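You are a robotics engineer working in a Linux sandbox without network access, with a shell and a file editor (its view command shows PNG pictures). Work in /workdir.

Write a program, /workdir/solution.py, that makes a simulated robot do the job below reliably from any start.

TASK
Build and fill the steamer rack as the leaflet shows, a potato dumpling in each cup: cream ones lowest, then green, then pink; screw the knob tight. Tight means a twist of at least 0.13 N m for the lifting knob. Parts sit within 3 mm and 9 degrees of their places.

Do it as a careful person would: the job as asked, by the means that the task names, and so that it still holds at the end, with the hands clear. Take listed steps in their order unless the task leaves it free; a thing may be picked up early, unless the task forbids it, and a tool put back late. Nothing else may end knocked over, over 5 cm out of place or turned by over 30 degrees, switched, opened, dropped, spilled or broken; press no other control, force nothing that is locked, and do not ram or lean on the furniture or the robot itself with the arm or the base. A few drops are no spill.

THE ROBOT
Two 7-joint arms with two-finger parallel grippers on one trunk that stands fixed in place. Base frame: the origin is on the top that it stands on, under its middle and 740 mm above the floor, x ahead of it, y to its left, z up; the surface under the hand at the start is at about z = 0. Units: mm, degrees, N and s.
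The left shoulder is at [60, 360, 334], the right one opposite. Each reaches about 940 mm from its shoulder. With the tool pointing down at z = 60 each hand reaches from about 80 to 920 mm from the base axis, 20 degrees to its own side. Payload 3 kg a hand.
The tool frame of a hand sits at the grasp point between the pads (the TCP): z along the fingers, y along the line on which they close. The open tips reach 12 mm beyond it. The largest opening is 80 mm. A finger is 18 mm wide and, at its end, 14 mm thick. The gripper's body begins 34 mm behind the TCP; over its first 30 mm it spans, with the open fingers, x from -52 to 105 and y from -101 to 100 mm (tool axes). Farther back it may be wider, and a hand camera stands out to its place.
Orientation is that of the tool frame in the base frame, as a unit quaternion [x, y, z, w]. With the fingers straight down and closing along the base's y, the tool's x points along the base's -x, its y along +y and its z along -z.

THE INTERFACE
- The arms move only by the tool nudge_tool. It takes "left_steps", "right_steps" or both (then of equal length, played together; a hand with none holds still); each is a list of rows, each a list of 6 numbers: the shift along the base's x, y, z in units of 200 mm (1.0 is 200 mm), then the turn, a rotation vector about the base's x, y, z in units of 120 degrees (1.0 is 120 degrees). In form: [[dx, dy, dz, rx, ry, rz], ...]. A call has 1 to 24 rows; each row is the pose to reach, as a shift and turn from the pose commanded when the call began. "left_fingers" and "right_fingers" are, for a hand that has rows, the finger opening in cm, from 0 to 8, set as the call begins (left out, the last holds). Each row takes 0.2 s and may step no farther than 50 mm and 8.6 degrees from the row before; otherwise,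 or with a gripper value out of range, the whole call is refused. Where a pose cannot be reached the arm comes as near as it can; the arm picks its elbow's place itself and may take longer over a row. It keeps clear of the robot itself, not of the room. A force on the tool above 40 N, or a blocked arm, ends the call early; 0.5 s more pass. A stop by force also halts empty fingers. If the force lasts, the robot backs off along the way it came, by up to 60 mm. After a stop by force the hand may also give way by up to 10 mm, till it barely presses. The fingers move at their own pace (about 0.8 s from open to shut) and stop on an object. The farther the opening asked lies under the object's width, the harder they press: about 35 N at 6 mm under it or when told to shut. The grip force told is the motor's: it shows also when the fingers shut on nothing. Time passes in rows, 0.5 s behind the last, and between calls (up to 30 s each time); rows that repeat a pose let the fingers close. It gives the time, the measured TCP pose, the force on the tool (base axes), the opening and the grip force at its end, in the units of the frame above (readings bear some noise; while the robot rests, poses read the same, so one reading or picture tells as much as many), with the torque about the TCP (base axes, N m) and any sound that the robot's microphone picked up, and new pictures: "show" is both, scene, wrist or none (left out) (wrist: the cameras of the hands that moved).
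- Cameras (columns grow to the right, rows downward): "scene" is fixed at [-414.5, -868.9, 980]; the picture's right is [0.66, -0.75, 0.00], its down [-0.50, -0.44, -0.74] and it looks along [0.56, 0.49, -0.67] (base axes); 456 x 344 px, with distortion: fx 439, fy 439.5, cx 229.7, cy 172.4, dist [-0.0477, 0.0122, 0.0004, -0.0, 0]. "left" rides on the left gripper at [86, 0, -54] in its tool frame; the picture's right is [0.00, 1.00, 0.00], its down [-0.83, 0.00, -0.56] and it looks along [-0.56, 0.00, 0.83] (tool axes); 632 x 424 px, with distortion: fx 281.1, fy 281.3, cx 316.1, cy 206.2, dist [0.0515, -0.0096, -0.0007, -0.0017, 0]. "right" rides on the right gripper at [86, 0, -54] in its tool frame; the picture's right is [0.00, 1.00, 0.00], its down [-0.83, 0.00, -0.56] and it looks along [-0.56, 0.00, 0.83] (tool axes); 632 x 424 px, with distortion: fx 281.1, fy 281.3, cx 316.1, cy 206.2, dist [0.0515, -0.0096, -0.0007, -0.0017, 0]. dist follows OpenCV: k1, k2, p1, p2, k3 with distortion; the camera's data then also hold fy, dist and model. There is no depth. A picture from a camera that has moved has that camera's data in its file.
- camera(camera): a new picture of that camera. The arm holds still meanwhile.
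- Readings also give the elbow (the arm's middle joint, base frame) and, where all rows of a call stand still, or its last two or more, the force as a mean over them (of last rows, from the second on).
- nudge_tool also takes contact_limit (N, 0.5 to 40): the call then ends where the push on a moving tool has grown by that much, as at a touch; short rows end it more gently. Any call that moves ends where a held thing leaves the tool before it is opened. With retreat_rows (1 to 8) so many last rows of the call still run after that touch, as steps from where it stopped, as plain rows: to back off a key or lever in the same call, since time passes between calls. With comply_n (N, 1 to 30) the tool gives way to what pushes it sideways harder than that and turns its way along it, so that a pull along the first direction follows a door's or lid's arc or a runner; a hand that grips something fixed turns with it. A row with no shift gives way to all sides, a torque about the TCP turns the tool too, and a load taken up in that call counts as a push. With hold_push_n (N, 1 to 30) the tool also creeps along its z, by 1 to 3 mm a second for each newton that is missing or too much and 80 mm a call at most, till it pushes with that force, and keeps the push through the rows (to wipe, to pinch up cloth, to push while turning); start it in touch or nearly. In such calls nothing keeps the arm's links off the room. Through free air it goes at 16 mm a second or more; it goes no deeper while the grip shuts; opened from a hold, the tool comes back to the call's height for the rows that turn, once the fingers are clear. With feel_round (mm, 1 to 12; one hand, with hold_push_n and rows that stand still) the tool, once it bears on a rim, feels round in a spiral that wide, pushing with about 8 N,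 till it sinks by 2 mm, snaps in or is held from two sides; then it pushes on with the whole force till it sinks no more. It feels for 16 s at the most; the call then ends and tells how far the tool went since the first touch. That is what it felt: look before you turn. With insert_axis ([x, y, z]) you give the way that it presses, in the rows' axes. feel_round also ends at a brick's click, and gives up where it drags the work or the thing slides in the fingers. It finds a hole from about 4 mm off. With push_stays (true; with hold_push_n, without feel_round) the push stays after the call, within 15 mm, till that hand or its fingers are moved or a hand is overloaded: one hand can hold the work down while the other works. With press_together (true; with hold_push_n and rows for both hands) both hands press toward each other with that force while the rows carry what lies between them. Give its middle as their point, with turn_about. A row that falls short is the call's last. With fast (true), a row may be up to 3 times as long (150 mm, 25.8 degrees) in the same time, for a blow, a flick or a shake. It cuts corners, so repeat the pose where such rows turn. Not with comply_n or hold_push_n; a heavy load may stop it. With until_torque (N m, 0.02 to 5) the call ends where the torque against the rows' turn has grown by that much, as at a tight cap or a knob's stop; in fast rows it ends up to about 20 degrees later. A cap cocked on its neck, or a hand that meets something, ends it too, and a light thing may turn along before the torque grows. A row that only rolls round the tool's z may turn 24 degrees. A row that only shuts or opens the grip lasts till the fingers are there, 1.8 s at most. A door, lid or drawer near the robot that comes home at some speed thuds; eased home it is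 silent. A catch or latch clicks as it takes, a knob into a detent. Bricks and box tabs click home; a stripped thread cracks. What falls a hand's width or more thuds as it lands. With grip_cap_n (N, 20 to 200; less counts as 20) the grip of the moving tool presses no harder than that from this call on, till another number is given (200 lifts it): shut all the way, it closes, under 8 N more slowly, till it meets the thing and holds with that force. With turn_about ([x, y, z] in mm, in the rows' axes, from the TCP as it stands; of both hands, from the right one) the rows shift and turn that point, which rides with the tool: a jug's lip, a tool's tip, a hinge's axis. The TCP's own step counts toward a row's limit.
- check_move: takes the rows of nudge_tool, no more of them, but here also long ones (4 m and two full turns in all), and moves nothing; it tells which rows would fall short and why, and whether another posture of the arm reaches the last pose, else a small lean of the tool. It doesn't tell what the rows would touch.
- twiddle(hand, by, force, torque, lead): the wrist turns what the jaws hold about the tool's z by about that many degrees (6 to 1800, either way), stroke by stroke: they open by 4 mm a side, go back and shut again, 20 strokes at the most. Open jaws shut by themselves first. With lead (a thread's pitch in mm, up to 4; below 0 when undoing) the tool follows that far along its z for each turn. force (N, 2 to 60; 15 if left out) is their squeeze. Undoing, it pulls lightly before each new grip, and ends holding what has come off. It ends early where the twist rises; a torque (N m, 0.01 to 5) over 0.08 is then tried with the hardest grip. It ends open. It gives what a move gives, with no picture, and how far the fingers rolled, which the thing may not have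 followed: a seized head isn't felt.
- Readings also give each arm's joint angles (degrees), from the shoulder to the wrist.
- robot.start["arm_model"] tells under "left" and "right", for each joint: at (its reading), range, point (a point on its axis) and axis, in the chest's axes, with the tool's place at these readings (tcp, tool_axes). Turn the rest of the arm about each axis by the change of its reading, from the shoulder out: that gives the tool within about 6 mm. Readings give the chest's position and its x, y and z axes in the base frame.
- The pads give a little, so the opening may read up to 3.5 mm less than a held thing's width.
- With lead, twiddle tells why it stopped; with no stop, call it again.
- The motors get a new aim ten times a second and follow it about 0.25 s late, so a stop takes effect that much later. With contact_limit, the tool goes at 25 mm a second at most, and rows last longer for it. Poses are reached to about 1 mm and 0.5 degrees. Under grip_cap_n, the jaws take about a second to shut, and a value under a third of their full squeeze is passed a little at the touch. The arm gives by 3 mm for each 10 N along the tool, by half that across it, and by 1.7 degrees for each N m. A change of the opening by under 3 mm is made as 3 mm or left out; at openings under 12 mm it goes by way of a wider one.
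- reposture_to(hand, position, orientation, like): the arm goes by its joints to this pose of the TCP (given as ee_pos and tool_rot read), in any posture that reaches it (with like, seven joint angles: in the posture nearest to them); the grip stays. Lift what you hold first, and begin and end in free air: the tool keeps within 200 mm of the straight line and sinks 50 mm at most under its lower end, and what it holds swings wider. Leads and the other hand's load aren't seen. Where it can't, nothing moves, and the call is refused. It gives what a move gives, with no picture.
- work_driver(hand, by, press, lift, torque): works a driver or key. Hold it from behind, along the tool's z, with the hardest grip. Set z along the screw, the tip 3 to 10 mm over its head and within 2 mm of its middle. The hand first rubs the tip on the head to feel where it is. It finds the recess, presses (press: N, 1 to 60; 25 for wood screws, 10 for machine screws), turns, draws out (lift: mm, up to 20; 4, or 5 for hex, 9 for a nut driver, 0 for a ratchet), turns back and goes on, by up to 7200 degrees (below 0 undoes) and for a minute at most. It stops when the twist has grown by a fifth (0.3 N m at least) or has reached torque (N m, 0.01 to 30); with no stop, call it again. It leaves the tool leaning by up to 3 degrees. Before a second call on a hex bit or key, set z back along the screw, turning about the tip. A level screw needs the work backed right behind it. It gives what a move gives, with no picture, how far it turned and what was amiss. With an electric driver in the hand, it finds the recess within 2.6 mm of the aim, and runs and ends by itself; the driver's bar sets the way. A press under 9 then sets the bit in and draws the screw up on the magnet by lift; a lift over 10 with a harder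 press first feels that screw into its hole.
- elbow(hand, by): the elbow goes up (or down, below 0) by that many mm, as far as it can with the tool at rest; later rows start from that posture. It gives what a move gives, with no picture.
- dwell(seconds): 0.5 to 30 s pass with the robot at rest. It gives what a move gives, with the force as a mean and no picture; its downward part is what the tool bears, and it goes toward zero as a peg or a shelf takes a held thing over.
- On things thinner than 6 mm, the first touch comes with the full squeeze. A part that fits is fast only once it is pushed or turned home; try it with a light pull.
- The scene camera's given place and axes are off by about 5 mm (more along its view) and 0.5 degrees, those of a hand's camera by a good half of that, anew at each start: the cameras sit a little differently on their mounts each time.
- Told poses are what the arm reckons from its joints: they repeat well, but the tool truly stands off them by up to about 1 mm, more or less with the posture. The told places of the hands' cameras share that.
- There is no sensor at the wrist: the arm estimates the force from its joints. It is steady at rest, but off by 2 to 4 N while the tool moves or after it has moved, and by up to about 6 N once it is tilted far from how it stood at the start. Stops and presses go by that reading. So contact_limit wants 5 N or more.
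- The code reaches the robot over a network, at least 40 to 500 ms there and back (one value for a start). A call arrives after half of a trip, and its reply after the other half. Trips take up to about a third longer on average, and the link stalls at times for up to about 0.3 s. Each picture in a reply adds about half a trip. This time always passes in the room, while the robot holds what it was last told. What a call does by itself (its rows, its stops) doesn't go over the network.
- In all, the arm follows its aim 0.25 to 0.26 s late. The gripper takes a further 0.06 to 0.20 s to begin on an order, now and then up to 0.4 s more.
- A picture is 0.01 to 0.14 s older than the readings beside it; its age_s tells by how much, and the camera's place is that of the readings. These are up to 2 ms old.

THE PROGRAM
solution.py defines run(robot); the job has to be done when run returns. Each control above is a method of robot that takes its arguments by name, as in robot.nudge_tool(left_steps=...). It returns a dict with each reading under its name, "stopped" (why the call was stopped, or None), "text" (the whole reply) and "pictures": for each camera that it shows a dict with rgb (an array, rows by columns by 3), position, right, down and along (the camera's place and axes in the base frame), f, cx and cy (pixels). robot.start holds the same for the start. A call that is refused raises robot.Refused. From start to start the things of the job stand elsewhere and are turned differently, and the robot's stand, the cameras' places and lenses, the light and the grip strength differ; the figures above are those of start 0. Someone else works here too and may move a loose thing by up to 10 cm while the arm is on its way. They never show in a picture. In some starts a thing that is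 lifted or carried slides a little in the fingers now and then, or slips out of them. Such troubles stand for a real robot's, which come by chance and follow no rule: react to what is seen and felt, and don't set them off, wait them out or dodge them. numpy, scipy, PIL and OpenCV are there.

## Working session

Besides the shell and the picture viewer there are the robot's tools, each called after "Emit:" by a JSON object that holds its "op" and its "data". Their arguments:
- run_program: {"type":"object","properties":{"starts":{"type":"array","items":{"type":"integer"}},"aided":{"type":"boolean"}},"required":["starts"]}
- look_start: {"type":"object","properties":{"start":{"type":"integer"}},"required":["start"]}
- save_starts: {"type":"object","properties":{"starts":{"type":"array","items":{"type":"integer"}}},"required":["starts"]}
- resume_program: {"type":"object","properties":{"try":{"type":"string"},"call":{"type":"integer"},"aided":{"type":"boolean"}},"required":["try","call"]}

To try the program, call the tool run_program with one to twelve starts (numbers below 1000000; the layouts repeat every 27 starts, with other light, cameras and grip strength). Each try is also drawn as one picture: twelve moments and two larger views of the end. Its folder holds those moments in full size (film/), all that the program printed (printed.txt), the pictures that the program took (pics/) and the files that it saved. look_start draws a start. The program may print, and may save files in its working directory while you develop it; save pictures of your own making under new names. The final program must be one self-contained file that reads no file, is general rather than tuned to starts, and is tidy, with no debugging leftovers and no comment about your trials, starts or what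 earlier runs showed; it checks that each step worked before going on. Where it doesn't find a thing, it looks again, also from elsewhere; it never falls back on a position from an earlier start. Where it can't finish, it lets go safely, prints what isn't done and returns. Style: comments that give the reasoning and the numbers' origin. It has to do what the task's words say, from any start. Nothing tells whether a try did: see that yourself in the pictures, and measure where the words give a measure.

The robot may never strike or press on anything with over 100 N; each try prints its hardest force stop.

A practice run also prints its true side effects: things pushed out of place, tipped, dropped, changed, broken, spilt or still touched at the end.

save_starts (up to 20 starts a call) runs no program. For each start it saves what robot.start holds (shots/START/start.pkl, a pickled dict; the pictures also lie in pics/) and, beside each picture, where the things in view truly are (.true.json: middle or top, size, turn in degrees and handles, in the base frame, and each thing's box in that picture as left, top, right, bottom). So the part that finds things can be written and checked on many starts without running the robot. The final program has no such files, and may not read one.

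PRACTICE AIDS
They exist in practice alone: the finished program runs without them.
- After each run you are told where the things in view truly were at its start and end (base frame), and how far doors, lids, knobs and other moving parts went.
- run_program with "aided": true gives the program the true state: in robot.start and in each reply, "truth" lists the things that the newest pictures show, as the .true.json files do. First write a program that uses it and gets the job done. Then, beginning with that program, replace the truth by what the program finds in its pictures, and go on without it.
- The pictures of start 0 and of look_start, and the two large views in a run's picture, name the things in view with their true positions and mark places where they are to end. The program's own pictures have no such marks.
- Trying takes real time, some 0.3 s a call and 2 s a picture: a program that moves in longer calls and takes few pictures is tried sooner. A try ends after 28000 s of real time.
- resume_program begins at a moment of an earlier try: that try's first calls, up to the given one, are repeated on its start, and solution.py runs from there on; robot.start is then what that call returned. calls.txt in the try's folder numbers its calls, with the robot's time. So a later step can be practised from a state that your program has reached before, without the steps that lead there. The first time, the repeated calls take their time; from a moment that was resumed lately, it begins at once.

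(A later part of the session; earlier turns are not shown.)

```bash
cd /workdir; cat src/70_job.py | head -420
```

```text
# ---------------------------------------------------------------- the job

# For each part: the opening to come down with, the widths that tell a good grip, and grips as
# pitch, height of the TCP and how far it stays short of the part's axis. The heights put the
# pads' lower corners just above the plate, or as low as the hand's body allows.
GRIPS = {"tray": (34, (22, 27), [(-45, 22.0, 3.0)]),
         "tube": (40, (19, 25), [(-45, 22.0, 4.0), (-38, 23.0, 5.0), (-55, 24.0, 5.5)]),
         "lid": (40, (22, 27), [(-35, 19.5, 0.0), (-25, 19.0, -2.0)]),
         "knob": (52, (29, 38), [(0, 21.0, 0.0)])}
# Grips that are no good at the post, but serve to bring a part out of a tight corner.
SPARE_GRIPS = {"tray": [(-35, 21.5, 2.0), (0, 26.5, 0.0)],
               "tube": [(0, 20.0, 0.0), (-22, 21.0, 0.0), (20, 21.0, 0.0)],
               "lid": [(0, 16.5, 0.0), (15, 18.5, 0.0)], "knob": [(12, 22.0, 0.0), (24, 23.0, 0.0)]}
DUMPLING_PITCHES = (-50, -45, -40, -35, -25, -15, 14, 22)
# A dumpling is 38 to 40 mm wide and pushes back with 0.8 N for each mm; 7 N dent it. Fingers
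# that close on it overshoot, so they are set in free air and slid down over its round sides.
DUMPLING_GRIP, DUMPLING_OPEN = 36.6, 46.0
# From this height of the TCP, all that hangs from the hand passes over the post.
OVER_POST = 225.0
# The twist asked for, call by call: well over the 0.13 N m, as the arm only estimates it.
# The filled rack stands that by its weight; should it turn along, less is asked.
TWISTS, LAST_TWIST = (0.3, 0.3, 0.3, 0.25, 0.2), 0.35
# Sweeps over the table, as x, yaw and pitch; the later ones look behind what hid a thing.
SWEEPS = ((390, 0, -38), (440, 15, -25), (300, -25, -45))


def dumpling_in_hand(pitch):
    """A dumpling's middle in the tool's frame: near the pads' lowest corner, since the
    fingers have to stay above the cup's rim."""
    return np.array([np.clip(pitch / 6, -4.5, 4.5), 0, 7.5])


def finger_depth(pitch):
    """How far the fingers reach below the TCP."""
    return 12 * np.cos(np.radians(pitch)) + 9 * abs(np.sin(np.radians(pitch)))


class Job:
    def __init__(self, robot):
        self.robot = robot
        self.hand, self.left = Hand(robot, "right"), Hand(robot, "left")
        self.table = self.leaflet = None
        self.things, self.board = [], []
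        self.rack = Rack()
        # The held part, the pose in which it was taken, and whether it is round the post.
        self.hold, self.taken_at, self.threaded = None, None, False
        # The opening with which the fingers came down, and for which there is room.
        self.wide = self.hand.opening
        self.goal, self.shunned = None, []
        self.troubles, self.rack_in_doubt = 0, False

    def room(self, without=None, growth=0.0):
        """The obstacles as they are, or as they will be once the rack has grown by so much."""
        rack = self.rack
        columns = [c for thing in self.things if thing is not without for c in thing.columns()]
        if rack.post is not None:
            columns += rack.columns()
            if growth:
                columns.append([*rack.post[:2], TRAY_R, rack.seat + growth])
            if self.rack_in_doubt:
                # Someone may have moved it by 100 mm.
                columns.append([*rack.post[:2], TRAY_R + 100, POST_TOP])
        return Room(columns + self.board, self.leaflet, self.shunned)

    def travel(self, goal, onward=0.0):
        self.goal = lifted(goal, -onward)
        self.hand.travel(goal, self.room(), self.hold.points() if self.hold else NO_LOAD, onward)

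    def loose(self, kind):
        found = [thing for thing in self.things if thing.kind == kind]
        if not found:
            raise Trouble(f"no loose {name_of(kind)} is in sight")
        return found

    def unseen(self, kind):
        return self.rack.lacks(kind) - sum(thing.kind == kind for thing in self.things)

    def open_to(self, opening):
        self.wide = opening
        if abs(self.hand.opening - opening) > 3:
            self.hand.fingers(opening)

    def let_go(self):
        self.open_to(self.wide)
        self.hold, self.threaded = None, False

    # ------------------------------------------------------------ looking

    def survey(self):
        """Looks over the table from above the post's and the leaflet's reach."""
        hand, views = self.hand, []
        x, yaw, pitch = SWEEPS[max(self.troubles - 1, 0) % len(SWEEPS)]
        if hand.pose[2] < 250 and self.rack.post is None:
            hand.go(lifted(hand.pose, 250 - hand.pose[2]))
        for y in [-430, -130, 170] if hand.pose[1] < -130 else [170, -130, -430]:
            self.travel(hand.aimed_at([x, y, 0], 425, yaw, pitch))
            views.append(hand.look())
        if self.table is None:
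            self.table = table_tint(views[1])
        self.take_stock(views)
        return views

    def take_stock(self, views):
        table, rack = self.table, self.rack
        self.leaflet = find_leaflet(views, table) or self.leaflet
        discs = {"tray": (TRAY_R, PLATE), "lid": (LID_R, PLATE), "foot": (FOOT_R, FOOT_RIM)}
        seen = []
        for view in views:
            found = find_discs(view, table, discs)
            found += [("tube", at) for at in find_tubes(view, *below_camera(view, TUBE_H))]
            found += [("knob", at) for at in find_knobs(view, table)]
            found = [Thing(kind, at_height(at, 0)) for kind, at in found]
            found += [Thing(*dumpling) for dumpling in find_dumplings(view, table)]
            seen += [(view.eye, thing) for thing in found]
        # Of several sightings of one thing, the steepest is the truest.
        seen.sort(key=lambda sighting: apart(sighting[0], sighting[1].at))
        if not rack.parts:
            rack.post = next((thing.at for _, thing in seen if thing.kind == "foot"), rack.post)
        if rack.post is None:
            raise Trouble("the foot is not in sight")
        # What seems to lie behind the leaflet or the rack is printed or sits on them.
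        paper, steel = Room([], self.leaflet), Room(rack.columns()[2:], None)
        known, self.things = self.things, []
        for eye, thing in seen:
            sight = np.linspace(thing.at + 15 * UP, eye, 40)
            if (thing.kind != "foot" and paper.gap(thing.at[None], 1)[0] > 0
                    and steel.gap(sight, 1).min() > -3 and apart(thing.at, rack.post) > FOOT_R
                    and all(apart(thing.at, other.at) > 20 for other in self.things)):
                self.things.append(thing)
        # Where too few of a kind are seen, the hidden ones are taken to be where they were.
        self.things += [thing for thing in known if self.unseen(thing.kind) > 0
                        and all(apart(thing.at, other.at) > 20 for other in self.things)]
        self.board += [[*thing.at[:2], 52, BOARD_TOP] for thing in self.things
                       if thing.at[2] > 0 and all(apart(thing.at, c) > 20 for c in self.board)]

    def calibrate(self):
        """The camera sits some millimetres off its told place; the post allows half of one."""
        hand, views, fits = self.hand, [], []
        tray = max(self.loose("tray"), key=lambda thing: thing.at[0])
        for yaw, pitch in ((-10, -34), (60, -10), (125, -34)):
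            self.travel(hand.aimed_at(tray.at, 190, yaw, pitch))
            views.append(hand.look())
            fits.append(fit_tray(views[-1], tray.at, np.eye(3), 36))
            if fits[-1] is None:
                raise Trouble("the tray's perforations were not found")
        mount, slack = calibrate(views, fits, hand.mount)
        if slack > 0.6:
            raise Trouble("the views of the tray do not agree")
        hand.mount = mount

    def eye_at(self, point, pitch, distance=0.0):
        """The best pose with the camera at this point, or aimed at it from a distance."""
        shift, axes = self.hand.tool_in_camera
        return best_of(poses_for(point, axes.T @ (distance * UP - shift), YAWS, pitch), self.room(),
                       hand_points(self.hand.opening), 0, 20)[0]

    def find_post(self):
        """Measures the post's top from three sides; from straight above it hardly shows."""
        hand, rack = self.hand, self.rack
        for _ in range(2):
            middle = self.eye_at(at_height(rack.post, max(272, rack.seat + 116)), -25)
            views = []
            for way in (-100, 0, 100):
                self.travel(middle + np.r_[27 * heading(middle[3] + way), 0, 0, 0])
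                views.append(hand.look())
            post = fit_post(views, rack.post, rack.seat)
            if post and apart(post[0], rack.post) < 4:
                say('   post', post[0] - rack.post, wrap(post[1] - rack.yaw, 90))
                return rack.move_to(*post)
            say('   POST?', post)
            rack.post = self.find_rack(self.look_down_on_rack())
        raise Trouble("the post was not found")

    def find_rack(self, view):
        """The middle of the rack's uppermost rim, in a view from above it."""
        found = [at for _, at in find_discs(view, self.table, self.rack.rims, 0.45)
                 if apart(at, self.rack.post) < 130]
        if not found:
            raise Trouble("the rack is not where it was")
        return at_height(found[0], 0)

    def look_down_on_rack(self):
        """A view from straight above the rack, which is followed if it has been moved."""
        rack = self.rack
        for _ in range(3):
            self.travel(self.eye_at(at_height(rack.post, 400), -32))
            view = self.hand.look()
            middle = self.find_rack(view)
            if apart(middle, rack.post) < 6:
                return view
            rack.post = middle
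        raise Trouble("the rack does not keep still")

    # ------------------------------------------------------------ the foot

    def stand_rack(self):
        """Takes the rack by the top of its post to a free spot where it stands well."""
        hand, rack = self.hand, self.rack
        others = Room([c for thing in self.things for c in thing.columns()] + self.board, self.leaflet)
        spots = [at_height(SHOULDER, 0) + out * heading(way)
                 for out in range(345, 410, 10) for way in range(5, 50, 3)]

        def blocked(spot):
            return others.gap(np.linspace(rack.post, spot, 12)[1:], 150).min() < FOOT_R + 4

        def merit(spot):
            free = min(others.gap(spot[None], 150)[0] - TRAY_R, 45)
            return (free + 3 * min(free - 8, 0) - 30 * blocked(spot) - apart(spot, rack.post) / 5
                    - abs(apart(spot, SHOULDER) - 370) / 4)

        spot = max(spots, key=merit)
        turn = wrap(bearing(spot - SHOULDER) - rack.yaw, 90)
        height = max(POST_SHOULDER - 6, rack.seat + 13)
        # Near the shoulder only a leaning hand leaves the elbow enough room.
        for pitch in (0, -25, -45):
            grip, margin = best_of(poses_for(at_height(rack.post, height), hand.between_pads,
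                                             rack.yaw + np.arange(-270, 271, 90), pitch),
                                   self.room(), HAND_BODY, 60, 8)
            if margin > 4:
                break
        say('   stand', rack.post, spot, turn, merit(spot), grip, margin)
        self.open_to(40)
        self.travel(lifted(grip, OVER_POST - height), OVER_POST - height)
        if apart(self.find_rack(hand.look()), rack.post) > 6:
            raise Trouble("the rack has been moved")
        hand.go(grip, stride=10, contact_limit=10)
        hand.fingers(0)
        if not 8 < hand.opening < 12:
            raise Trouble("the fingers missed the post")
        # The arm gives by 3 to 5 mm under the rack's weight.
        over = 40 * blocked(spot)
        there = pose(at_height(spot, height + 10), grip[3] + turn, pitch)
        hand.go(lifted(hand.pose, 10), stride=3)
        hand.go(lifted(hand.pose, over), lifted(there, over), there, stride=8)
        rack.move_to(spot, rack.yaw + turn)
        hand.shift(np.outer([2, 4, 6, 8, 10, 10], -UP))
        self.let_go()
        self.find_post()

    # ------------------------------------------------------------ taking

    def plan_part(self, thing, grips, growth=0.0):
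        """The best of these grips on a part, and its margin."""
        plans = []
        for rank, (pitch, height, short) in enumerate(grips):
            # The pads' corners fit only into the gaps between a tray's cups.
            yaws = thing.yaw + np.arange(-270, 361, 90) if thing.kind == "tray" else YAWS
            held = axes_of(pose(UP, 0, pitch)).T @ [-short, 0, -height]
            grip, margin = best_of(poses_for(thing.at, held, yaws, pitch), self.room(thing, growth),
                                   hand_points(GRIPS[thing.kind][0]), 50)
            plans.append((margin > 2, min(margin, 8) - rank, grip, margin))
        return max(plans, key=lambda plan: plan[:2])[2:]

    def measure(self, view, thing):
        """Corrects a loose thing's place from a close look."""
        found = []
        if thing.kind == "tray":
            fit = fit_tray(view, thing.at, np.eye(3))
            found = [(fit.origin, fit.yaw)] if fit else []
        elif thing.kind == "lid":
            hole = fit_hole(view, thing.at + LID_TOP * UP)
            found = [hole] if hole else []
        elif thing.kind == "tube":
            top = fit_tube(view, thing.at + TUBE_H * UP)
            found = [] if top is None else [(top, 0.0)]
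        elif thing.kind == "knob":
            neck = fit_neck(view, thing.at)
            found = [] if neck is None else [(neck, 0.0)]
        else:
            seen = find_dumplings(view, self.table, thing.at[2])
            found = [(at, 0.0) for colour, at in seen if colour == thing.kind]
            # A neighbour that has been moved may be in the fingers' way.
            self.things += [Thing(colour, at) for colour, at in seen if 30 < apart(at, thing.at) < 75
                            and all(apart(at, other.at) > 14 for other in self.things)
                            and apart(at, self.rack.post) > TRAY_R]
        found = sorted(found, key=lambda place: apart(place[0], thing.at))
        if not found or apart(found[0][0], thing.at) > 30:
            self.things.remove(thing)
            raise Trouble(f"the {name_of(thing.kind)} is not where it was")
        say('   seen', thing.kind, found[0][0], found[0][0] - thing.at, found[0][1])
        thing.at, thing.yaw = at_height(found[0][0], thing.at[2]), found[0][1]

    def take(self, thing, plan):
        """Hovers over the grip that `plan` chooses until a close look agrees with what was
        known of the thing; then takes the thing and lifts it a little."""
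        hand, hover, name = self.hand, 32, name_of(thing.kind)
        soft = thing.kind in COLOURS
        self.open_to(DUMPLING_OPEN if soft else GRIPS[thing.kind][0])
        for _ in range(4):
            grip, margin = plan()
            if margin < 1:
                raise Trouble(f"there is no room to take the {name}")
            self.travel(lifted(grip, hover), hover)
            at, yaw, known = thing.at, thing.yaw, len(self.things)
            self.measure(hand.look(), thing)
            turn = wrap(thing.yaw - yaw, 90) if thing.kind == "tray" else 0.0
            if apart(thing.at, at) < 5 and abs(turn) < 4 and len(self.things) == known:
                break
        else:
            raise Trouble(f"the {name} does not keep still")
        grip = pose(thing.at + spin(turn) @ (grip[:3] - at), grip[3] + turn, grip[4])
        if soft:
            self.set_fingers_for_dumpling()
        hand.go(lifted(grip, 16), stride=5, contact_limit=10)
        hand.centre(hand.between_pads, grip[:3] + 16 * UP, 0.6)
        # Rubbing down a dumpling's sides reads as up to 10 N.
        if hand.feel_down(hand.pose[2] - grip[2], 20 if soft else 8) and hand.pose[2] > grip[2] + 3:
            raise Trouble(f"the fingers met something beside the {name}")
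        if not soft:
            hand.fingers(0)
            if not GRIPS[thing.kind][1][0] < hand.opening < GRIPS[thing.kind][1][1]:
                raise Trouble(f"the fingers missed the {name}")
        say('   grip', grip, hand.pose[:3] - grip[:3], hand.opening, hand.grip, margin)
        self.things.remove(thing)
        self.hold = Hold(thing, hand.pose[:3], axes_of(hand.pose), thing.at, spin(thing.yaw))
        self.taken_at = hand.pose
        hand.go(lifted(hand.pose, 35), stride=10)
        self.check_hold(hand.look())
        if thing.kind == "tray":
            # The fingers have centred its hub, and no part is measured more exactly.
            hand.between_pads = np.array([0, np.clip(self.hold.middle[1], -2.5, 2.5), 0])
            say('   bias', hand.between_pads)

    def set_fingers_for_dumpling(self):
        for _ in range(3):
            self.hand.fingers(DUMPLING_GRIP)
            if abs(self.hand.opening - DUMPLING_GRIP) < 0.9:
                return
            say('   loose', self.hand.opening, self.hand.grip)
            self.hand.fingers(DUMPLING_OPEN)
        raise Trouble("the fingers do not stop at a dumpling's width")

    def take_part(self, kind):
        """Takes the part of this kind that the growing rack would be most in the way of."""
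        grips = GRIPS[kind][2]

        def rank(thing):
            now, later = (self.plan_part(thing, grips, growth)[1] for growth in (0, 2 * STOREY))
            return min(now, 3), -later - apart(thing.at, self.rack.post) / 50

        thing = max(self.loose(kind), key=rank)
        if self.plan_part(thing, grips)[1] <= 2:
            self.move_aside(thing)
        self.take(thing, lambda: self.plan_part(thing, grips))

    def make_room(self):
        """Moves the small parts that the next storey would shut in."""
        for thing in [thing for thing in self.things if thing.kind in ("tube", "lid", "knob")]:
            grips = GRIPS[thing.kind][2] + SPARE_GRIPS[thing.kind]
            if self.plan_part(thing, grips, STOREY)[1] <= 2 < self.plan_part(thing, grips)[1]:
                self.move_aside(thing)

    def move_aside(self, thing):
        """Brings a part to where the hand has room all round it."""
        grips = GRIPS[thing.kind][2] + SPARE_GRIPS[thing.kind]
        self.take(thing, lambda: self.plan_part(thing, grips))
        hold, room = self.hold, self.room(growth=LID_RIM - self.rack.seat)
        spots = np.array([at_height(SHOULDER, 0) + out * heading(way)
                          for out in range(380, 600, 30) for way in range(-20, 80, 5)])
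        radius = SHAPES[thing.kind][0][0]
        gaps = room.gap(spots + UP, radius + 120) - radius
        for k in np.argsort(abs(np.linalg.norm(spots - SHOULDER, axis=1) - 560) / 5 - gaps)[:12]:
            place, margin = best_of(hold.poses(spots[k], np.arange(0, 360, 15.0)), room,
                                    hand_points(self.wide), 50)
            if gaps[k] > 8 and margin > 2:
                say('   aside', spots[k], gaps[k], place, margin)
                return self.put_down(place)
        raise Trouble(f"there is no room to set the {thing.kind} down")

    def put_down(self, place):
        hand, hold = self.hand, self.hold
        self.travel(lifted(place, 20), 20)
        hand.feel_down(19.5)
        hold.thing.at = at_height(hand.point(hold.at), (place[:3] + axes_of(place) @ hold.at)[2])
        hold.thing.yaw = bearing((axes_of(hand.pose) @ hold.axes)[:, 0])
        self.things.append(hold.thing)
        self.let_go()

    def still_holds(self):
        """A dumpling is too soft to be felt; its colour has to show between the pads."""
        kind = self.hold.thing.kind
        if kind not in COLOURS:
            return self.hand.opening > 15
        view = self.hand.look()
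        core = view.project(self.hand.point(self.hold.middle) + ring(10, 0, 12))
        return colour_masks(look_up(view.tints(self.table), core))[kind].mean() > 0.6

    def check_hold(self, view):
        """Measures how the held thing sits in the fingers."""
        thing = self.hold.thing
        at, axes = expected = self.hold.seen_from(view)
        if thing.kind == "tray":
            fit = fit_tray(view, at, axes)
            at, axes = (fit.origin, fit.axes) if fit else (None, None)
        elif thing.kind in COLOURS:
            rise = DUMPLING_H / 2 * axes[:, 2]
            middle = fit_dumpling(view, view.tints(self.table), at + rise, thing.kind)
            at = None if middle is None else middle - rise
        elif thing.kind == "knob":
            at = fit_neck(view, at)
        elif thing.kind == "lid":
            top = LID_TOP * axes[:, 2]
            hole, yaw, clearness = fit_square([view], at + top, [(HOLE_HALF, (at + top)[2])], 2.4)
            say('   square', clearness)
            at = hole - top if clearness > 1.4 else None
            axes = spin(wrap(yaw - bearing(axes[:, 0]), 90)) @ axes
        else:
            top = TUBE_H * axes[:, 2]
            end, clearness = fit_rings(view, at + top, (TUBE_BORE, TUBE_R), 5)
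            say('   rings', clearness)
            at = end - top if clearness > 1.5 else None
        if at is None:
            raise Trouble(f"the {name_of(thing.kind)} is not in the fingers as it was")
        say('   in hand', at - expected[0], np.degrees(Rotation.from_matrix(axes @ expected[1].T).as_rotvec()))
        self.hold = Hold(thing, view.tcp, view.tool_axes, at, axes)

    # ------------------------------------------------------------ parts on the post

    def lowest_on_post(self, poses):
        """Of these poses with a part on its seat, the best one, raised as far as it takes
```

```bash
cd /workdir; sed -n 420,780p src/70_job.py
```

```text
        """Of these poses with a part on its seat, the best one, raised as far as it takes
        for the camera to stay above the post; the part slides down the rest by itself."""
        room = self.room()
        for rest in range(0, 60, 3):
            best, margin = best_of(lifted(poses, rest), room, HAND_BODY,
                                   POST_TOP + 8 - self.rack.seat - rest)
            if margin > 2:
                return best, rest
        raise Trouble("the hand has no room at the post")

    def thread(self, kind):
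        """Sets the held part on the post and lowers it."""
        hand, rack = self.hand, self.rack
        yaws = np.arange(0, 360, 10.0) if kind == "tube" else rack.yaw + np.arange(4) * 90
        lowest, rest = self.lowest_on_post(self.hold.poses(at_height(rack.post, rack.seat), yaws))
        part_yaw = bearing((axes_of(lowest) @ self.hold.axes)[:, 0])
        say('   lowest', lowest, rest)

        def over(z):
            return self.hold.carry(at_height(rack.post, z), part_yaw, lowest[3])

        def underside():
            return hand.point(self.hold.at)[2]

        self.travel(over(POST_TOP + 8), POST_TOP + 8 - rack.seat - rest)
        self.check_hold(hand.look())
        hand.go(over(POST_TOP + 3), stride=5)
        hand.centre(self.hold.at, at_height(rack.post, POST_TOP + 3), 0.8)
        if hand.feel_down(POST_TOP - POST_SHOULDER):
            raise Trouble(f"the {kind} met the stud")
        for _ in range(4):
            view = hand.look()
            self.check_hold(view)
            studs = find_studs(view, rack.post, 2.5)
            say('   stud', [s - rack.post for s in studs], hand.point(self.hold.at) - rack.post)
            if studs:
                rack.post = at_height(min(studs, key=lambda stud: apart(stud, rack.post)), 0)
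            elif not self.troubles:
                raise Trouble("the stud does not show in the hole")
            hand.centre(self.hold.at, at_height(rack.post, POST_SHOULDER + 3), 0.35)
            # Small circles on the way down let the chamfer guide the part in.
            row = np.arange(1, 24)
            size = 1.4 * np.clip(np.minimum(row, 22 - row) / 2, 0, 1)
            self.threaded = True
            stopped = hand.shift(size[:, None] * heading(60.0 * row)
                                 - np.outer(np.minimum(row / 22, 1) * 9, UP), contact_limit=12)
            self.check_hold(hand.look())
            say('   wiggled', stopped, hand.point(self.hold.at) - rack.post, hand.force)
            if underside() < POST_SHOULDER - 3:
                break
            self.threaded = False
            hand.go(over(POST_SHOULDER + 3), stride=2)
        else:
            raise Trouble(f"the {kind} catches on the post's shoulder")
        # The post keeps the part level, so from here on the hand only goes down.
        hand.shift(np.outer([1, 1, 1], at_height(rack.post - hand.point(self.hold.at), 0)))
        stopped = hand.follow([lifted(hand.pose, rack.seat + rest + 0.5 - underside())],
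                              stride=5, contact_limit=10)
        say('   lowered', stopped, hand.point(self.hold.at) - rack.post, hand.force)

    def is_seated(self, kind):
        """Whether a part of this kind lies on the rack's seat."""
        hand, rack = self.hand, self.rack
        seat = at_height(rack.post, rack.seat)
        if kind == "tray":
            self.travel(self.eye_at(at_height(seat + 20 * heading(rack.yaw), 330), -30))
            fit = fit_tray(hand.look(), seat, spin(rack.yaw))
            if fit:
                say('   seated', fit.origin - seat, wrap(fit.yaw - rack.yaw, 90), fit.tilt)
            if not fit or np.linalg.norm(fit.origin - seat) > 2.5 or fit.tilt > 4:
                return False
            rack.twist, rack.filled = wrap(fit.yaw - rack.yaw, 90), set()
            return True
        if kind == "knob":
            return self.look_at_knob() is not None
        looks = [hand.aimed_at(seat, 290 - rack.seat / 2, way, 0)
                 for way in rack.yaw + np.arange(-180, 271, 90)]
        look, _ = best_of(np.array(looks), self.room(), hand_points(hand.opening), 0, 20)
        self.travel(look)
        view = hand.look()
        if kind == "tube":
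            return tube_shows(view, seat + TUBE_H * UP, look[3])
        rim, clearness = fit_rings(view, seat + PLATE * UP, (LID_R,), 3)
        say('   lid', rim - seat, clearness)
        return clearness > 1.4 and np.linalg.norm(rim - seat - PLATE * UP) < 4

    def add_part(self, kind):
        if kind == "tray":
            self.make_room()
        if kind != "tube":
            self.find_post()
        self.take_part(kind)
        self.thread(kind)
        self.let_go()
        if not self.is_seated(kind):
            raise Trouble(f"the {kind} is not on its seat")
        self.rack.parts.append(kind)

    # ------------------------------------------------------------ dumplings

    def plan_dumpling(self, colour):
        """The next cup, its dumpling, and the poses to take it and to set it down.

        A dumpling stays upright if both poses have the same pitch. The cups on the robot's
        side and the dumplings near its shoulder allow few pitches, so all are matched up."""
        rack, dumplings = self.rack, self.loose(colour)
        # One that lies astray on the tray is in the way, and so goes first.
        dumplings = [d for d in dumplings if d.at[2] > BOARD_TOP][:1] or dumplings
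        room = self.room(dumplings[0] if len(dumplings) == 1 else None)
        grips = {(dumpling, pitch): self.plan_grip(dumpling, pitch)
                 for dumpling in dumplings for pitch in DUMPLING_PITCHES}
        cups, plans = sorted(set(range(4)) - rack.filled), {}
        cups = [cup for cup in cups if apart(rack.cups()[cup], dumplings[0].at) < 10] or cups
        for cup in cups:
            places = {pitch: best_of(self.over_cup(rack.cups()[cup], dumpling_in_hand(pitch), YAWS, pitch),
                                     room, hand_points(DUMPLING_OPEN), OVER_POST - rack.floor - 30)
                      for pitch in DUMPLING_PITCHES}
            for dumpling in dumplings:
                options = [(min(here, there, 7) + (here + there) / 20 - abs(lean - pitch) / 4
                            - abs(pitch + 25) / 60 - abs(place[3] - grip[3]) / 300, grip, place)
                           for lean, (place, there) in places.items()
                           for (other, pitch), (grip, here) in grips.items()
                           if other is dumpling and min(here, there) > 1 and abs(lean - pitch) < 30]
                plans[cup, dumpling] = max(options, key=lambda o: o[0], default=(-50, None, None))
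        count = min(len(cups), len(dumplings))
        matches = [list(zip(order, chosen)) for order in permutations(cups, count)
                   for chosen in combinations(dumplings, count)]
        match = max(matches, key=lambda pairs: sum(-np.exp(-plans[pair][0] / 3) for pair in pairs))
        # The easiest goes first: that makes room round the others.
        cup, dumpling = max(match, key=lambda pair: plans[pair][0])
        if plans[cup, dumpling][1] is None:
            raise Trouble("no dumpling can be brought to an empty cup")
        say('   margins', np.array([plans[p][0] for p in match]))
        return cup, dumpling, *plans[cup, dumpling][1:]

    def plan_grip(self, dumpling, pitch):
        poses = poses_for(dumpling.at + DUMPLING_H / 2 * UP, dumpling_in_hand(pitch), YAWS, pitch)
        if dumpling.at[2] > BOARD_TOP:
            poses[:, 2] = self.rack.floor + CUP_TOP + finger_depth(pitch) + 1
        return best_of(poses, self.room(dumpling), hand_points(DUMPLING_OPEN), 50)

    def find_cup(self, view, cup):
        """The cup's middle as seen from here; a turn of the hand shifts it by a mm or two."""
        rack = self.rack
        for centre in cup_centres(find_dots(view, at_height(rack.post, rack.floor), np.eye(3))):
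            if apart(centre, rack.cups()[cup]) < 5:
                say('   dots', centre - rack.cups()[cup])
                return at_height(centre, rack.floor)
        say('   NO DOTS')
        if apart(self.find_rack(view), rack.post) > 5:
            raise Trouble("the rack has been moved")
        return rack.cups()[cup]

    def over_cup(self, middle, held, yaws, pitch):
        """Poses with this point of the tool's frame over a cup's middle and the fingertips
        12 mm above its rim."""
        poses = poses_for(middle, held, yaws, pitch)
        poses[:, 2] = self.rack.floor + CUP_TOP + finger_depth(pitch) + 12
        return poses

    def count_cups(self, view):
        """Notes the cups in which a dumpling of the right colour sits, and the dumplings astray."""
        rack = self.rack
        rack.filled, self.things = set(), [t for t in self.things if t.at[2] <= BOARD_TOP]
        for colour, at in find_dumplings(view, self.table, rack.floor + DOT_Z):
            misses = [apart(at, cup) for cup in rack.cups()]
            say('   cup', colour, min(misses)) if min(misses) < 40 else None
            if colour == rack.colour and min(misses) < 4.5:
                rack.filled.add(int(np.argmin(misses)))
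            elif colour == rack.colour and apart(at, rack.post) < TRAY_R:
                self.things.append(Thing(colour, at))

    def add_dumpling(self, colour):
        hand, rack = self.hand, self.rack
        cup, dumpling, grip, place = self.plan_dumpling(colour)
        say('   plan', cup, dumpling.at, grip, place)
        self.take(dumpling, lambda: self.plan_grip(dumpling, grip[4]))
        self.travel(lifted(place, OVER_POST - place[2]), OVER_POST - place[2])
        view = hand.look()
        self.check_hold(view)
        middle = self.find_cup(view, cup)
        hand.go(lifted(place, 20), stride=20)
        hand.raise_elbow()
        # With cup and dumpling in one close picture, the camera's errors cancel.
        view = hand.look()
        self.check_hold(view)
        middle = fit_cup(view, middle, rack.yaw + rack.twist)
        place = self.over_cup(middle, self.hold.middle, [place[3]], place[4])[0]
        hand.go(place, stride=7)
        hand.centre(np.zeros(3), place[:3] - 4 * UP, 0.5)
        hand.shift(np.outer([2, 4, 6, 6, 6], -UP))
        self.let_go()
        hand.go(lifted(hand.pose, 40), stride=15)
        view = hand.look()
        at = fit_dumpling(view, view.tints(self.table), middle + (DOT_Z + DUMPLING_H / 2) * UP, colour)
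        say('   placed', None if at is None else spin(place[3]).T @ (at - middle))
        if at is None or apart(at, middle) > 4.5:
            raise Trouble("the dumpling is not in its cup")
        if apart(at, middle) > 2.4 and dumpling.at[2] <= BOARD_TOP:
            # Too near the 3 mm that are allowed: it is taken up and set down once more.
            return self.things.append(Thing(colour, at_height(at, rack.floor + DOT_Z)))
        rack.filled.add(cup)
        if len(rack.filled) == 4:
            self.count_cups(self.look_down_on_rack())
            if len(rack.filled) < 4:
                raise Trouble("a cup is empty again")

    # ------------------------------------------------------------ the knob

    def look_at_knob(self):
        """The knob's gap, seen from 30 degrees above the level so that its head hides nothing."""
        self.travel(self.eye_at(at_height(self.rack.post, POST_SHOULDER), 26, 170))
        return knob_gap(self.hand.look(), self.rack.post)

    def add_knob(self):
        """Sets the knob on the stud, which enters it by 7 mm before the thread begins."""
        hand, rack = self.hand, self.rack
        self.take_part("knob")
        above = at_height(rack.post, POST_TOP + 8)
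        self.travel(best_of(self.hold.poses(above, np.arange(0, 360, 10.0)), self.room(),
                            HAND_BODY, 20)[0], 16)
        hand.centre(self.hold.at, above - 5 * UP, 0.4)
        if not hand.feel_down(14):
            raise Trouble("the knob did not meet the stud")
        say('   knob', hand.point(self.hold.at) - rack.post)
        if hand.point(self.hold.at)[2] > POST_TOP - 5:
            hand.nudge([hand.pose] * 3, hold_push_n=6, feel_round=4)
            say('   felt', hand.point(self.hold.at) - rack.post)
        if hand.point(self.hold.at)[2] > POST_TOP - 5:
            raise Trouble("the knob does not go over the stud")
        self.let_go()
        rack.parts.append("knob")

    def tighten(self):
        """Screws the knob down, with the hand's axis on the post's so as not to drag the rack."""
        hand, rack = self.hand, self.rack
        gap = self.look_at_knob()
        if gap is None:
            rack.parts.remove("knob")
            raise Trouble("the knob is not on the stud")
        yaw = bearing(rack.post - SHOULDER) + 30
        self.open_to(GRIPS["knob"][0])
        self.travel(pose(at_height(rack.post, POST_TOP + KNOB_H + 20), yaw, 0), 40)
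        for twist in TWISTS:
            middle, _ = fit_rings(hand.look(), at_height(rack.post, LID_RIM), (LID_R,), 12)
            say('   lid', middle - rack.post, _)
            if apart(middle, rack.post) > 5:
                raise Trouble("the rack has been moved")
            rack.post = at_height(middle, 0)
            grip = at_height(middle, KNOB_SEAT + max(gap, 0) + 20)
            hand.go(pose(grip, yaw, 0), stride=12, contact_limit=10)
            hand.centre(hand.between_pads, grip, 0.4)
            reply = hand.note(self.robot.twiddle(hand=hand.side, by=1000, force=20, torque=twist,
                                                 lead=THREAD_PITCH))
            say('   twiddled', hand.pose - np.r_[rack.post, 0, 0, 0], reply["stopped"], reply["fingers rolled"], reply["strokes"])
            gap -= reply["fingers rolled"] / 360 * THREAD_PITCH
            stop = reply["stopped"] or ""
            if stop:
                break
        if "twist" in stop and gap < 1.5:
            reply = hand.note(self.robot.twiddle(hand=hand.side, by=20, force=20, torque=LAST_TWIST))
            say('   last', reply["stopped"], reply["fingers rolled"], reply["strokes"])
        gap = self.look_at_knob()
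        if "twist" not in stop or gap is None or gap > 1.5:
            raise Trouble("the knob has not come tight on its seat")
        rack.tight = True

    # ------------------------------------------------------------ the whole

    def prepare(self):
        # The left hand starts over the work; it is not needed and waits out of the way.
        self.left.go(pose([380, 480, 500], 0, 0))
        views = self.survey()
        self.calibrate()
        for view in views:
            view.remount(self.hand.mount)
        self.take_stock(views)
        self.find_post()

    def step(self):
        rack, kind = self.rack, self.rack.next
        self.hand.unwind(self.room())
        if kind == "knob":
            self.add_knob()
        elif kind == "twist":
            self.tighten()
        # Once begun, the rack is moved only if it stands far off or the work does not get on.
        elif kind != "lid" and not rack.stands_well(1.5 if rack.parts and self.troubles < 2 else 1):
            self.stand_rack()
        elif kind in COLOURS:
            self.add_dumpling(kind)
        else:
            self.add_part(kind)

    def free_hand(self):
        """Puts what the hand still holds back where it came from; a part that is round
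        the post would jam if pulled, and is left to slide down."""
        if self.hold and not self.threaded and self.still_holds():
            self.put_down(self.taken_at)
        self.let_go()

    def recover(self):
        """Frees the hand and looks at everything anew."""
        rack = self.rack
        self.shunned += [] if self.goal is None else [self.goal]
        self.rack_in_doubt = True
        self.free_hand()
        view = self.look_down_on_rack()
        self.rack_in_doubt = False
        self.survey()
        if "knob" not in rack.parts:
            self.find_post()
        if rack.parts and "lid" not in rack.parts:
            self.count_cups(view)
        # A part that left the fingers over the post may have found its seat all the same.
        if rack.next in STACK and self.is_seated(rack.next):
            rack.parts.append(rack.next)

    def work(self):
        """Does step after step, 22 if all goes well; gives up after nine troubles in a row."""
        ready = False
        for _ in range(80):
            if self.rack.next is None or self.troubles >= 9:
                return
            try:
                if not ready:
                    self.prepare()
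                    ready = True
                elif self.troubles:
                    self.recover()
                self.goal = None
                mark(self)
                if self.rack.next:
                    self.step()
                self.troubles = 0
            except (Trouble, self.robot.Refused) as trouble:
                print("Looking again:", trouble)
                mark(self)
                self.troubles += 1

    def withdraw(self):
        try:
            self.free_hand()
            if self.rack.post is not None:
                self.travel(self.eye_at(at_height(self.rack.post, 420), -20))
        except (Trouble, self.robot.Refused):
            self.hand.follow([lifted(self.hand.pose, 100)], opening=80)


def run(robot):
    job = Job(robot)
    job.work()
    job.withdraw()
    if job.rack.next:
        print("Not done: the leaflet's steps from the", name_of(job.rack.next), "on.")
```

```bash
cd /workdir; cat src/50_hand.py src/60_parts.py
```

```text
# ---------------------------------------------------------------- moving the hand

NO_LOAD = np.zeros((0, 3))
# A pose high above everything, and the joint angles with which the arm stands there at ease.
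HOME, HOME_JOINTS = pose([450, -330, 400], 20, -20), [5, -10, 0, 130, 0, 80, 0]


def steps_along(waypoints, stride):
    """Poses after the first waypoint, at most `stride` mm and 8 degrees apart."""
    steps = []
    for a, b in zip(waypoints, waypoints[1:]):
        count = max(np.linalg.norm((b - a)[:3]) / stride, np.linalg.norm((b - a)[3:]) / 8)
        steps.extend(np.linspace(a, b, int(np.ceil(count)) + 1)[1:])
    return np.array(steps or waypoints[-1:])


def rows_for(start, poses):
    """The poses as rows of nudge_tool."""
    turns = Rotation.from_matrix(axes_of(poses) @ axes_of(start).T).as_rotvec(degrees=True)
    # Past half a revolution the turn goes on, and does not swing round the other way.
    for before, turn in zip(turns, turns[1:]):
        if np.linalg.norm(turn - before) > 180:
            turn *= 1 - 360 / np.linalg.norm(turn)
    return np.hstack([(poses[:, :3] - start[:3]) / 200, turns / 120]).tolist()


class Hand:
    """One of the hands: its moves, its grip and its camera."""

    def __init__(self, robot, side):
        self.robot, self.side = robot, side
        # Corrections to what the robot tells: the camera's place, and the point of the tool's
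        # frame at which the calibrated camera sees the pads meet.
        self.mount, self.between_pads = np.zeros(6), np.zeros(3)
        self.pose = np.zeros(6)
        self.note(robot.start)
        picture = robot.start["pictures"][side]
        to_camera = camera_axes(picture).T
        self.tool_in_camera = (to_camera @ (self.pose[:3] - picture["position"]),
                               to_camera @ axes_of(self.pose))

    def note(self, reply):
        """Takes in the readings of a reply."""
        axes = Rotation.from_quat(reply[self.side + "_tool_rot"]).as_matrix()
        self.pose = pose_from(reply[self.side + "_ee_pos"], axes, self.pose[3])
        self.opening, self.grip = reply[self.side + "_width"], reply[self.side + "_grasp_force"]
        self.force = np.array(reply[self.side + "_wrist_force"])
        self.elbow, self.joints = reply[self.side + "_elbow"], reply[self.side + "_joint angles"]
        return reply

    def nudge(self, poses, opening=None, **options):
        """One call through these poses; tells why it was stopped, if it was."""
        rows = {self.side + "_steps": rows_for(self.pose, np.array(poses))}
        if opening is not None:
            rows[self.side + "_fingers"] = float(np.clip(opening / 10, 0, 8))
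        reply = self.note(self.robot.nudge_tool(**rows, **options))
        return reply["stopped"] or ("the arm touched something" if "leant" in reply["text"] else None)

    def follow(self, waypoints, stride=45.0, **options):
        """Goes through the waypoints and comes to rest; tells why it was stopped, if it was."""
        steps = steps_along([self.pose, *waypoints], stride)
        steps = np.vstack([steps, steps[-1], steps[-1]])
        # Twenty rows keep the turn of a call under half a revolution.
        for part in np.array_split(steps, int(np.ceil(len(steps) / 20))):
            stopped = self.nudge(part, **options)
            if stopped:
                return stopped
            if np.linalg.norm((part[-1] - self.pose)[:3]) > 6 or abs(part[-1] - self.pose)[3:].max() > 4:
                return "out of reach"
        return None

    def go(self, *waypoints, **options):
        stopped = self.follow(waypoints, **options)
        if stopped:
            raise Trouble(f"a move was cut short: {stopped}")

    def shift(self, offsets, **options):
        """One call of plain shifts. Turns by tenths of a degree would only wind up the
        friction in the wrist, so fine moves leave them out."""
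        return self.nudge([self.pose + np.r_[offset, 0, 0, 0] for offset in offsets], **options)

    def point(self, held):
        """Where this point of the tool's frame is now."""
        return self.pose[:3] + axes_of(self.pose) @ held

    def centre(self, held, goal, within):
        """Brings a point of the tool's frame to the goal. The joints stick and slip by
        up to a millimetre, so this takes some tries."""
        for _ in range(8):
            miss = goal - self.point(held)
            if np.hypot(*miss[:2]) < within and abs(miss[2]) < 1.0:
                break
            self.shift([0.8 * miss] * 3)

    def feel_down(self, depth, limit=6.0):
        """Goes slowly down by up to `depth`; tells whether it met something."""
        count = min(int(depth / 2) + 1, 22)
        stopped = self.shift(np.outer(np.minimum(np.arange(1, count + 2), count), -UP * depth / count),
                             contact_limit=limit)
        if stopped and "force" not in stopped:
            raise Trouble(f"a move was cut short: {stopped}")
        return bool(stopped)

    def fingers(self, opening):
        self.nudge([self.pose] * 3, opening=opening)

    def look(self):
        picture = self.robot.camera(camera=self.side)["pictures"][self.side]
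        return View(picture, self.mount, self.tool_in_camera, self.opening)

    def aimed_at(self, point, distance, yaw, pitch):
        """The pose whose camera has this point in the middle of its picture."""
        shift, axes = self.tool_in_camera
        return poses_for(point, axes.T @ (distance * UP - shift), [yaw], pitch)[0]

    def reaches(self, waypoints):
        """Whether the arm, as it stands, can follow the waypoints without meeting itself."""
        steps = steps_along([self.pose, *waypoints], 20)
        steps = steps[np.unique(np.linspace(0, len(steps) - 1, 24).round().astype(int))]
        reply = self.robot.check_move(**{self.side + "_steps": rows_for(self.pose, steps)})
        return "fall short" not in reply["text"]

    def raise_elbow(self):
        """The elbow tends to sink sideways, which takes the wrist off the planned way."""
        if posture(self.pose[None])[1][0, 2] - self.elbow[2] > 15:
            self.note(self.robot.elbow(hand=self.side, by=300))

    def unwind(self, room):
        """The first and third joints can wind up against each other till one meets its limit."""
        if abs(self.joints[2]) > 50:
            self.travel(HOME, room)
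            self.note(self.robot.reposture_to(
                hand=self.side, position=HOME[:3].tolist(), like=HOME_JOINTS,
                orientation=Rotation.from_matrix(axes_of(HOME)).as_quat().tolist()))

    def ways_to(self, goal, room, load, margin, spare):
        """Ways to the goal, the lowest first, that keep the hand and its load `margin` clear of
        everything and the joints `spare` degrees off their limits, but for the first stretch
        straight up and the last one straight down."""
        points = np.vstack([hand_points(self.opening), load])

        def is_clear(poses):
            # Above 42 mm they also miss a loose thing that has been moved unseen.
            lowest = poses[:, 2] + (axes_of(poses)[:, 2] @ points.T).min(1)
            clear = (lowest >= 42) & (posture(poses)[0] >= spare)
            clear[clear] = room.clearance(poses[clear], points, margin + 1) >= margin
            return clear

        def clear_above(q):
            poses = (lifted(q, dz) for dz in range(0, 300, 10))
            return next((above for above in poses if is_clear(above[None])[0]), None)

        def raised(q, z, out):
            return pose(at_height(q, z) + out * heading(bearing(q[:3] - SHOULDER)), *q[3:])

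        first, last = clear_above(self.pose), clear_above(goal)
        if first is None or last is None:
            return
        # A bulge keeps the elbow off its limits: outward near the shoulder, inward far from it.
        bulges = [(0, 0, 0)] + [(a * size, size, b * size) for size in (70, -70, 140, -140)
                                for a, b in ((0, 0), (1, 0), (0, 1))]
        for top, outs in product(np.arange(max(first[2], last[2]), 520, 30), bulges):
            way = [first, *(raised(q, top, out)
                            for q, out in zip((first, (first + last) / 2, last), outs)), last]
            steps = steps_along(way, 20)
            if is_clear(steps[::4]).all() and is_clear(steps).all():
                yield way

    def travel(self, goal, room, load=NO_LOAD, onward=0.0):
        """Goes to the goal by a way that also lets it go `onward` straight down from there."""
        self.raise_elbow()
        for margin, spare in ((15, 5), (10, 3), (6, 0.6), (3, 0.6)):
            for way in islice(self.ways_to(goal, room, load, margin, spare), 6):
                if self.reaches(way + [lifted(goal, -onward)]):
                    for leg in (way, [goal]) if way[-1][2] > goal[2] else (way,):
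                        self.go(*leg, stride=28.0 if len(load) else 45.0)
                        self.raise_elbow()
                    return
        raise Trouble("there is no clear way")
# ---------------------------------------------------------------- what is where

# Each kind of thing as columns: radius and height.
SHAPES = {"tray": [(TRAY_R, CUP_TOP), (HUB_R, HUB_TOP)], "lid": [(LID_R, PLATE), (HUB_R, LID_TOP)],
          "tube": [(TUBE_R, TUBE_H)], "knob": [(KNOB_R, KNOB_H)],
          **{colour: [(DUMPLING_R, 22), (17, 26), (11, DUMPLING_H)] for colour in COLOURS}}


class Thing:
    """A loose part: its kind, the middle of its underside and its yaw."""

    def __init__(self, kind, at, yaw=0.0):
        self.kind, self.at, self.yaw = kind, at, yaw

    def columns(self):
        return [[*self.at[:2], radius, self.at[2] + top] for radius, top in SHAPES[self.kind]]


class Rack:
    """The foot and what sits on its post."""

    def __init__(self):
        self.post, self.yaw = None, 0.0
        self.parts = []
        # The top tray: its turn from the post's yaw and which of its cups are filled.
        self.twist, self.filled = 0.0, set()
        self.tight = False

    @property
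    def seat(self):
        """The height at which the next part comes to rest."""
        return COLLAR_TOP + sum(SHAPES[kind][-1][1] for kind in self.parts)

    @property
    def floor(self):
        """The height of the top tray's underside."""
        return COLLAR_TOP + STOREY * (self.parts.count("tray") - 1)

    @property
    def colour(self):
        """The colour that belongs on the top tray."""
        return COLOURS[self.parts.count("tray") - 1]

    @property
    def next(self):
        """The kind of thing that the leaflet asks for next; None when all is done."""
        if self.parts[-1:] == ["tube"] and len(self.filled) < 4:
            return self.colour
        return None if self.tight else (STACK + ["twist"])[len(self.parts)]

    @property
    def rims(self):
        """Radius and height of the disc that is the rack's outline from above, and of the
        next one, which may be on already."""
        rims = {"top": (TRAY_R, self.floor + PLATE) if self.parts else (FOOT_R, FOOT_RIM)}
        return {**rims, "next": (TRAY_R, self.seat + PLATE)} if self.next == "tray" else rims

    def lacks(self, kind):
        """How many things of this kind have yet to go onto the rack."""
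        if kind not in COLOURS:
            return STACK.count(kind) - self.parts.count(kind)
        ahead = COLOURS.index(kind) + 1 - self.parts.count("tray")
        return 4 - len(self.filled) if ahead == 0 else 4 * (ahead > 0)

    def stands_well(self, leeway):
        """Whether all four cups can be filled. A cup that points at the shoulder cannot, so
        a face of the post has to; and nearer than 340 mm the elbow is at its end."""
        return (abs(apart(self.post, SHOULDER) - 380) < 40 * leeway
                and abs(wrap(self.yaw - bearing(self.post - SHOULDER), 90)) < 10 * leeway)

    def cups(self):
        return at_height(self.post, self.floor) + CUPS @ spin(self.yaw + self.twist).T

    def move_to(self, post, yaw):
        self.post, self.yaw = post, self.yaw + wrap(yaw - self.yaw, 90)

    def columns(self):
        middle = list(self.post[:2])
        corners = self.post + ring(POST_HALF, 0, 4) @ spin(self.yaw + 45).T
        columns = [middle + [3, POST_TOP], middle + [POST_HALF, POST_SHOULDER + 1],
                   middle + [HUB_R, self.seat], middle + [FOOT_R, FOOT_RIM + 6],
                   *[[*corner[:2], 2.1, POST_SHOULDER + 1] for corner in corners]]
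        if self.parts:
            columns.append(middle + [TRAY_R, self.floor + CUP_TOP])
            for cup in self.cups()[sorted(self.filled)]:
                columns += Thing(COLOURS[0], cup + (PLATE + 1) * UP).columns()
        if "lid" in self.parts:
            columns.append(middle + [LID_R, LID_RIM])
        if "knob" in self.parts:
            columns.append(middle + [KNOB_R, POST_TOP + KNOB_H])
        return columns


class Hold:
    """How a part sits in the hand: the middle of its underside and its axes in the tool's frame."""

    def __init__(self, thing, tcp, tool_axes, at, axes):
        self.thing = thing
        self.at, self.axes = tool_axes.T @ (at - tcp), tool_axes.T @ axes

    @property
    def middle(self):
        return self.at + self.axes[:, 2] * SHAPES[self.thing.kind][-1][1] / 2

    def seen_from(self, view):
        """The part's place and axes in the room when this picture was taken."""
        return view.tcp + view.tool_axes @ self.at, view.tool_axes @ self.axes

    def carry(self, point, part_yaw, yaw_near):
        """The hand's pose that has the part level at this point and yaw."""
        axes = spin(part_yaw) @ self.axes.T
        return pose_from(point - axes @ self.at, axes, yaw_near)

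    def poses(self, point, part_yaws):
        """All such poses, also those that differ by a full turn of the wrist."""
        poses = np.array([self.carry(point, part_yaw, near) for part_yaw in part_yaws
                          for near in (0, 110)])
        return np.unique(poses.round(3), axis=0)

    def points(self):
        rings = [ring(share * radius, z, int(share * radius) + 4) for share in (0.2, 0.6, 1)
                 for radius, top in SHAPES[self.thing.kind] for z in (0, top)]
        return np.vstack(rings) @ self.axes.T + self.at


def name_of(kind):
    return kind + " dumpling" if kind in COLOURS else kind.replace("twist", "knob's tightening")
```

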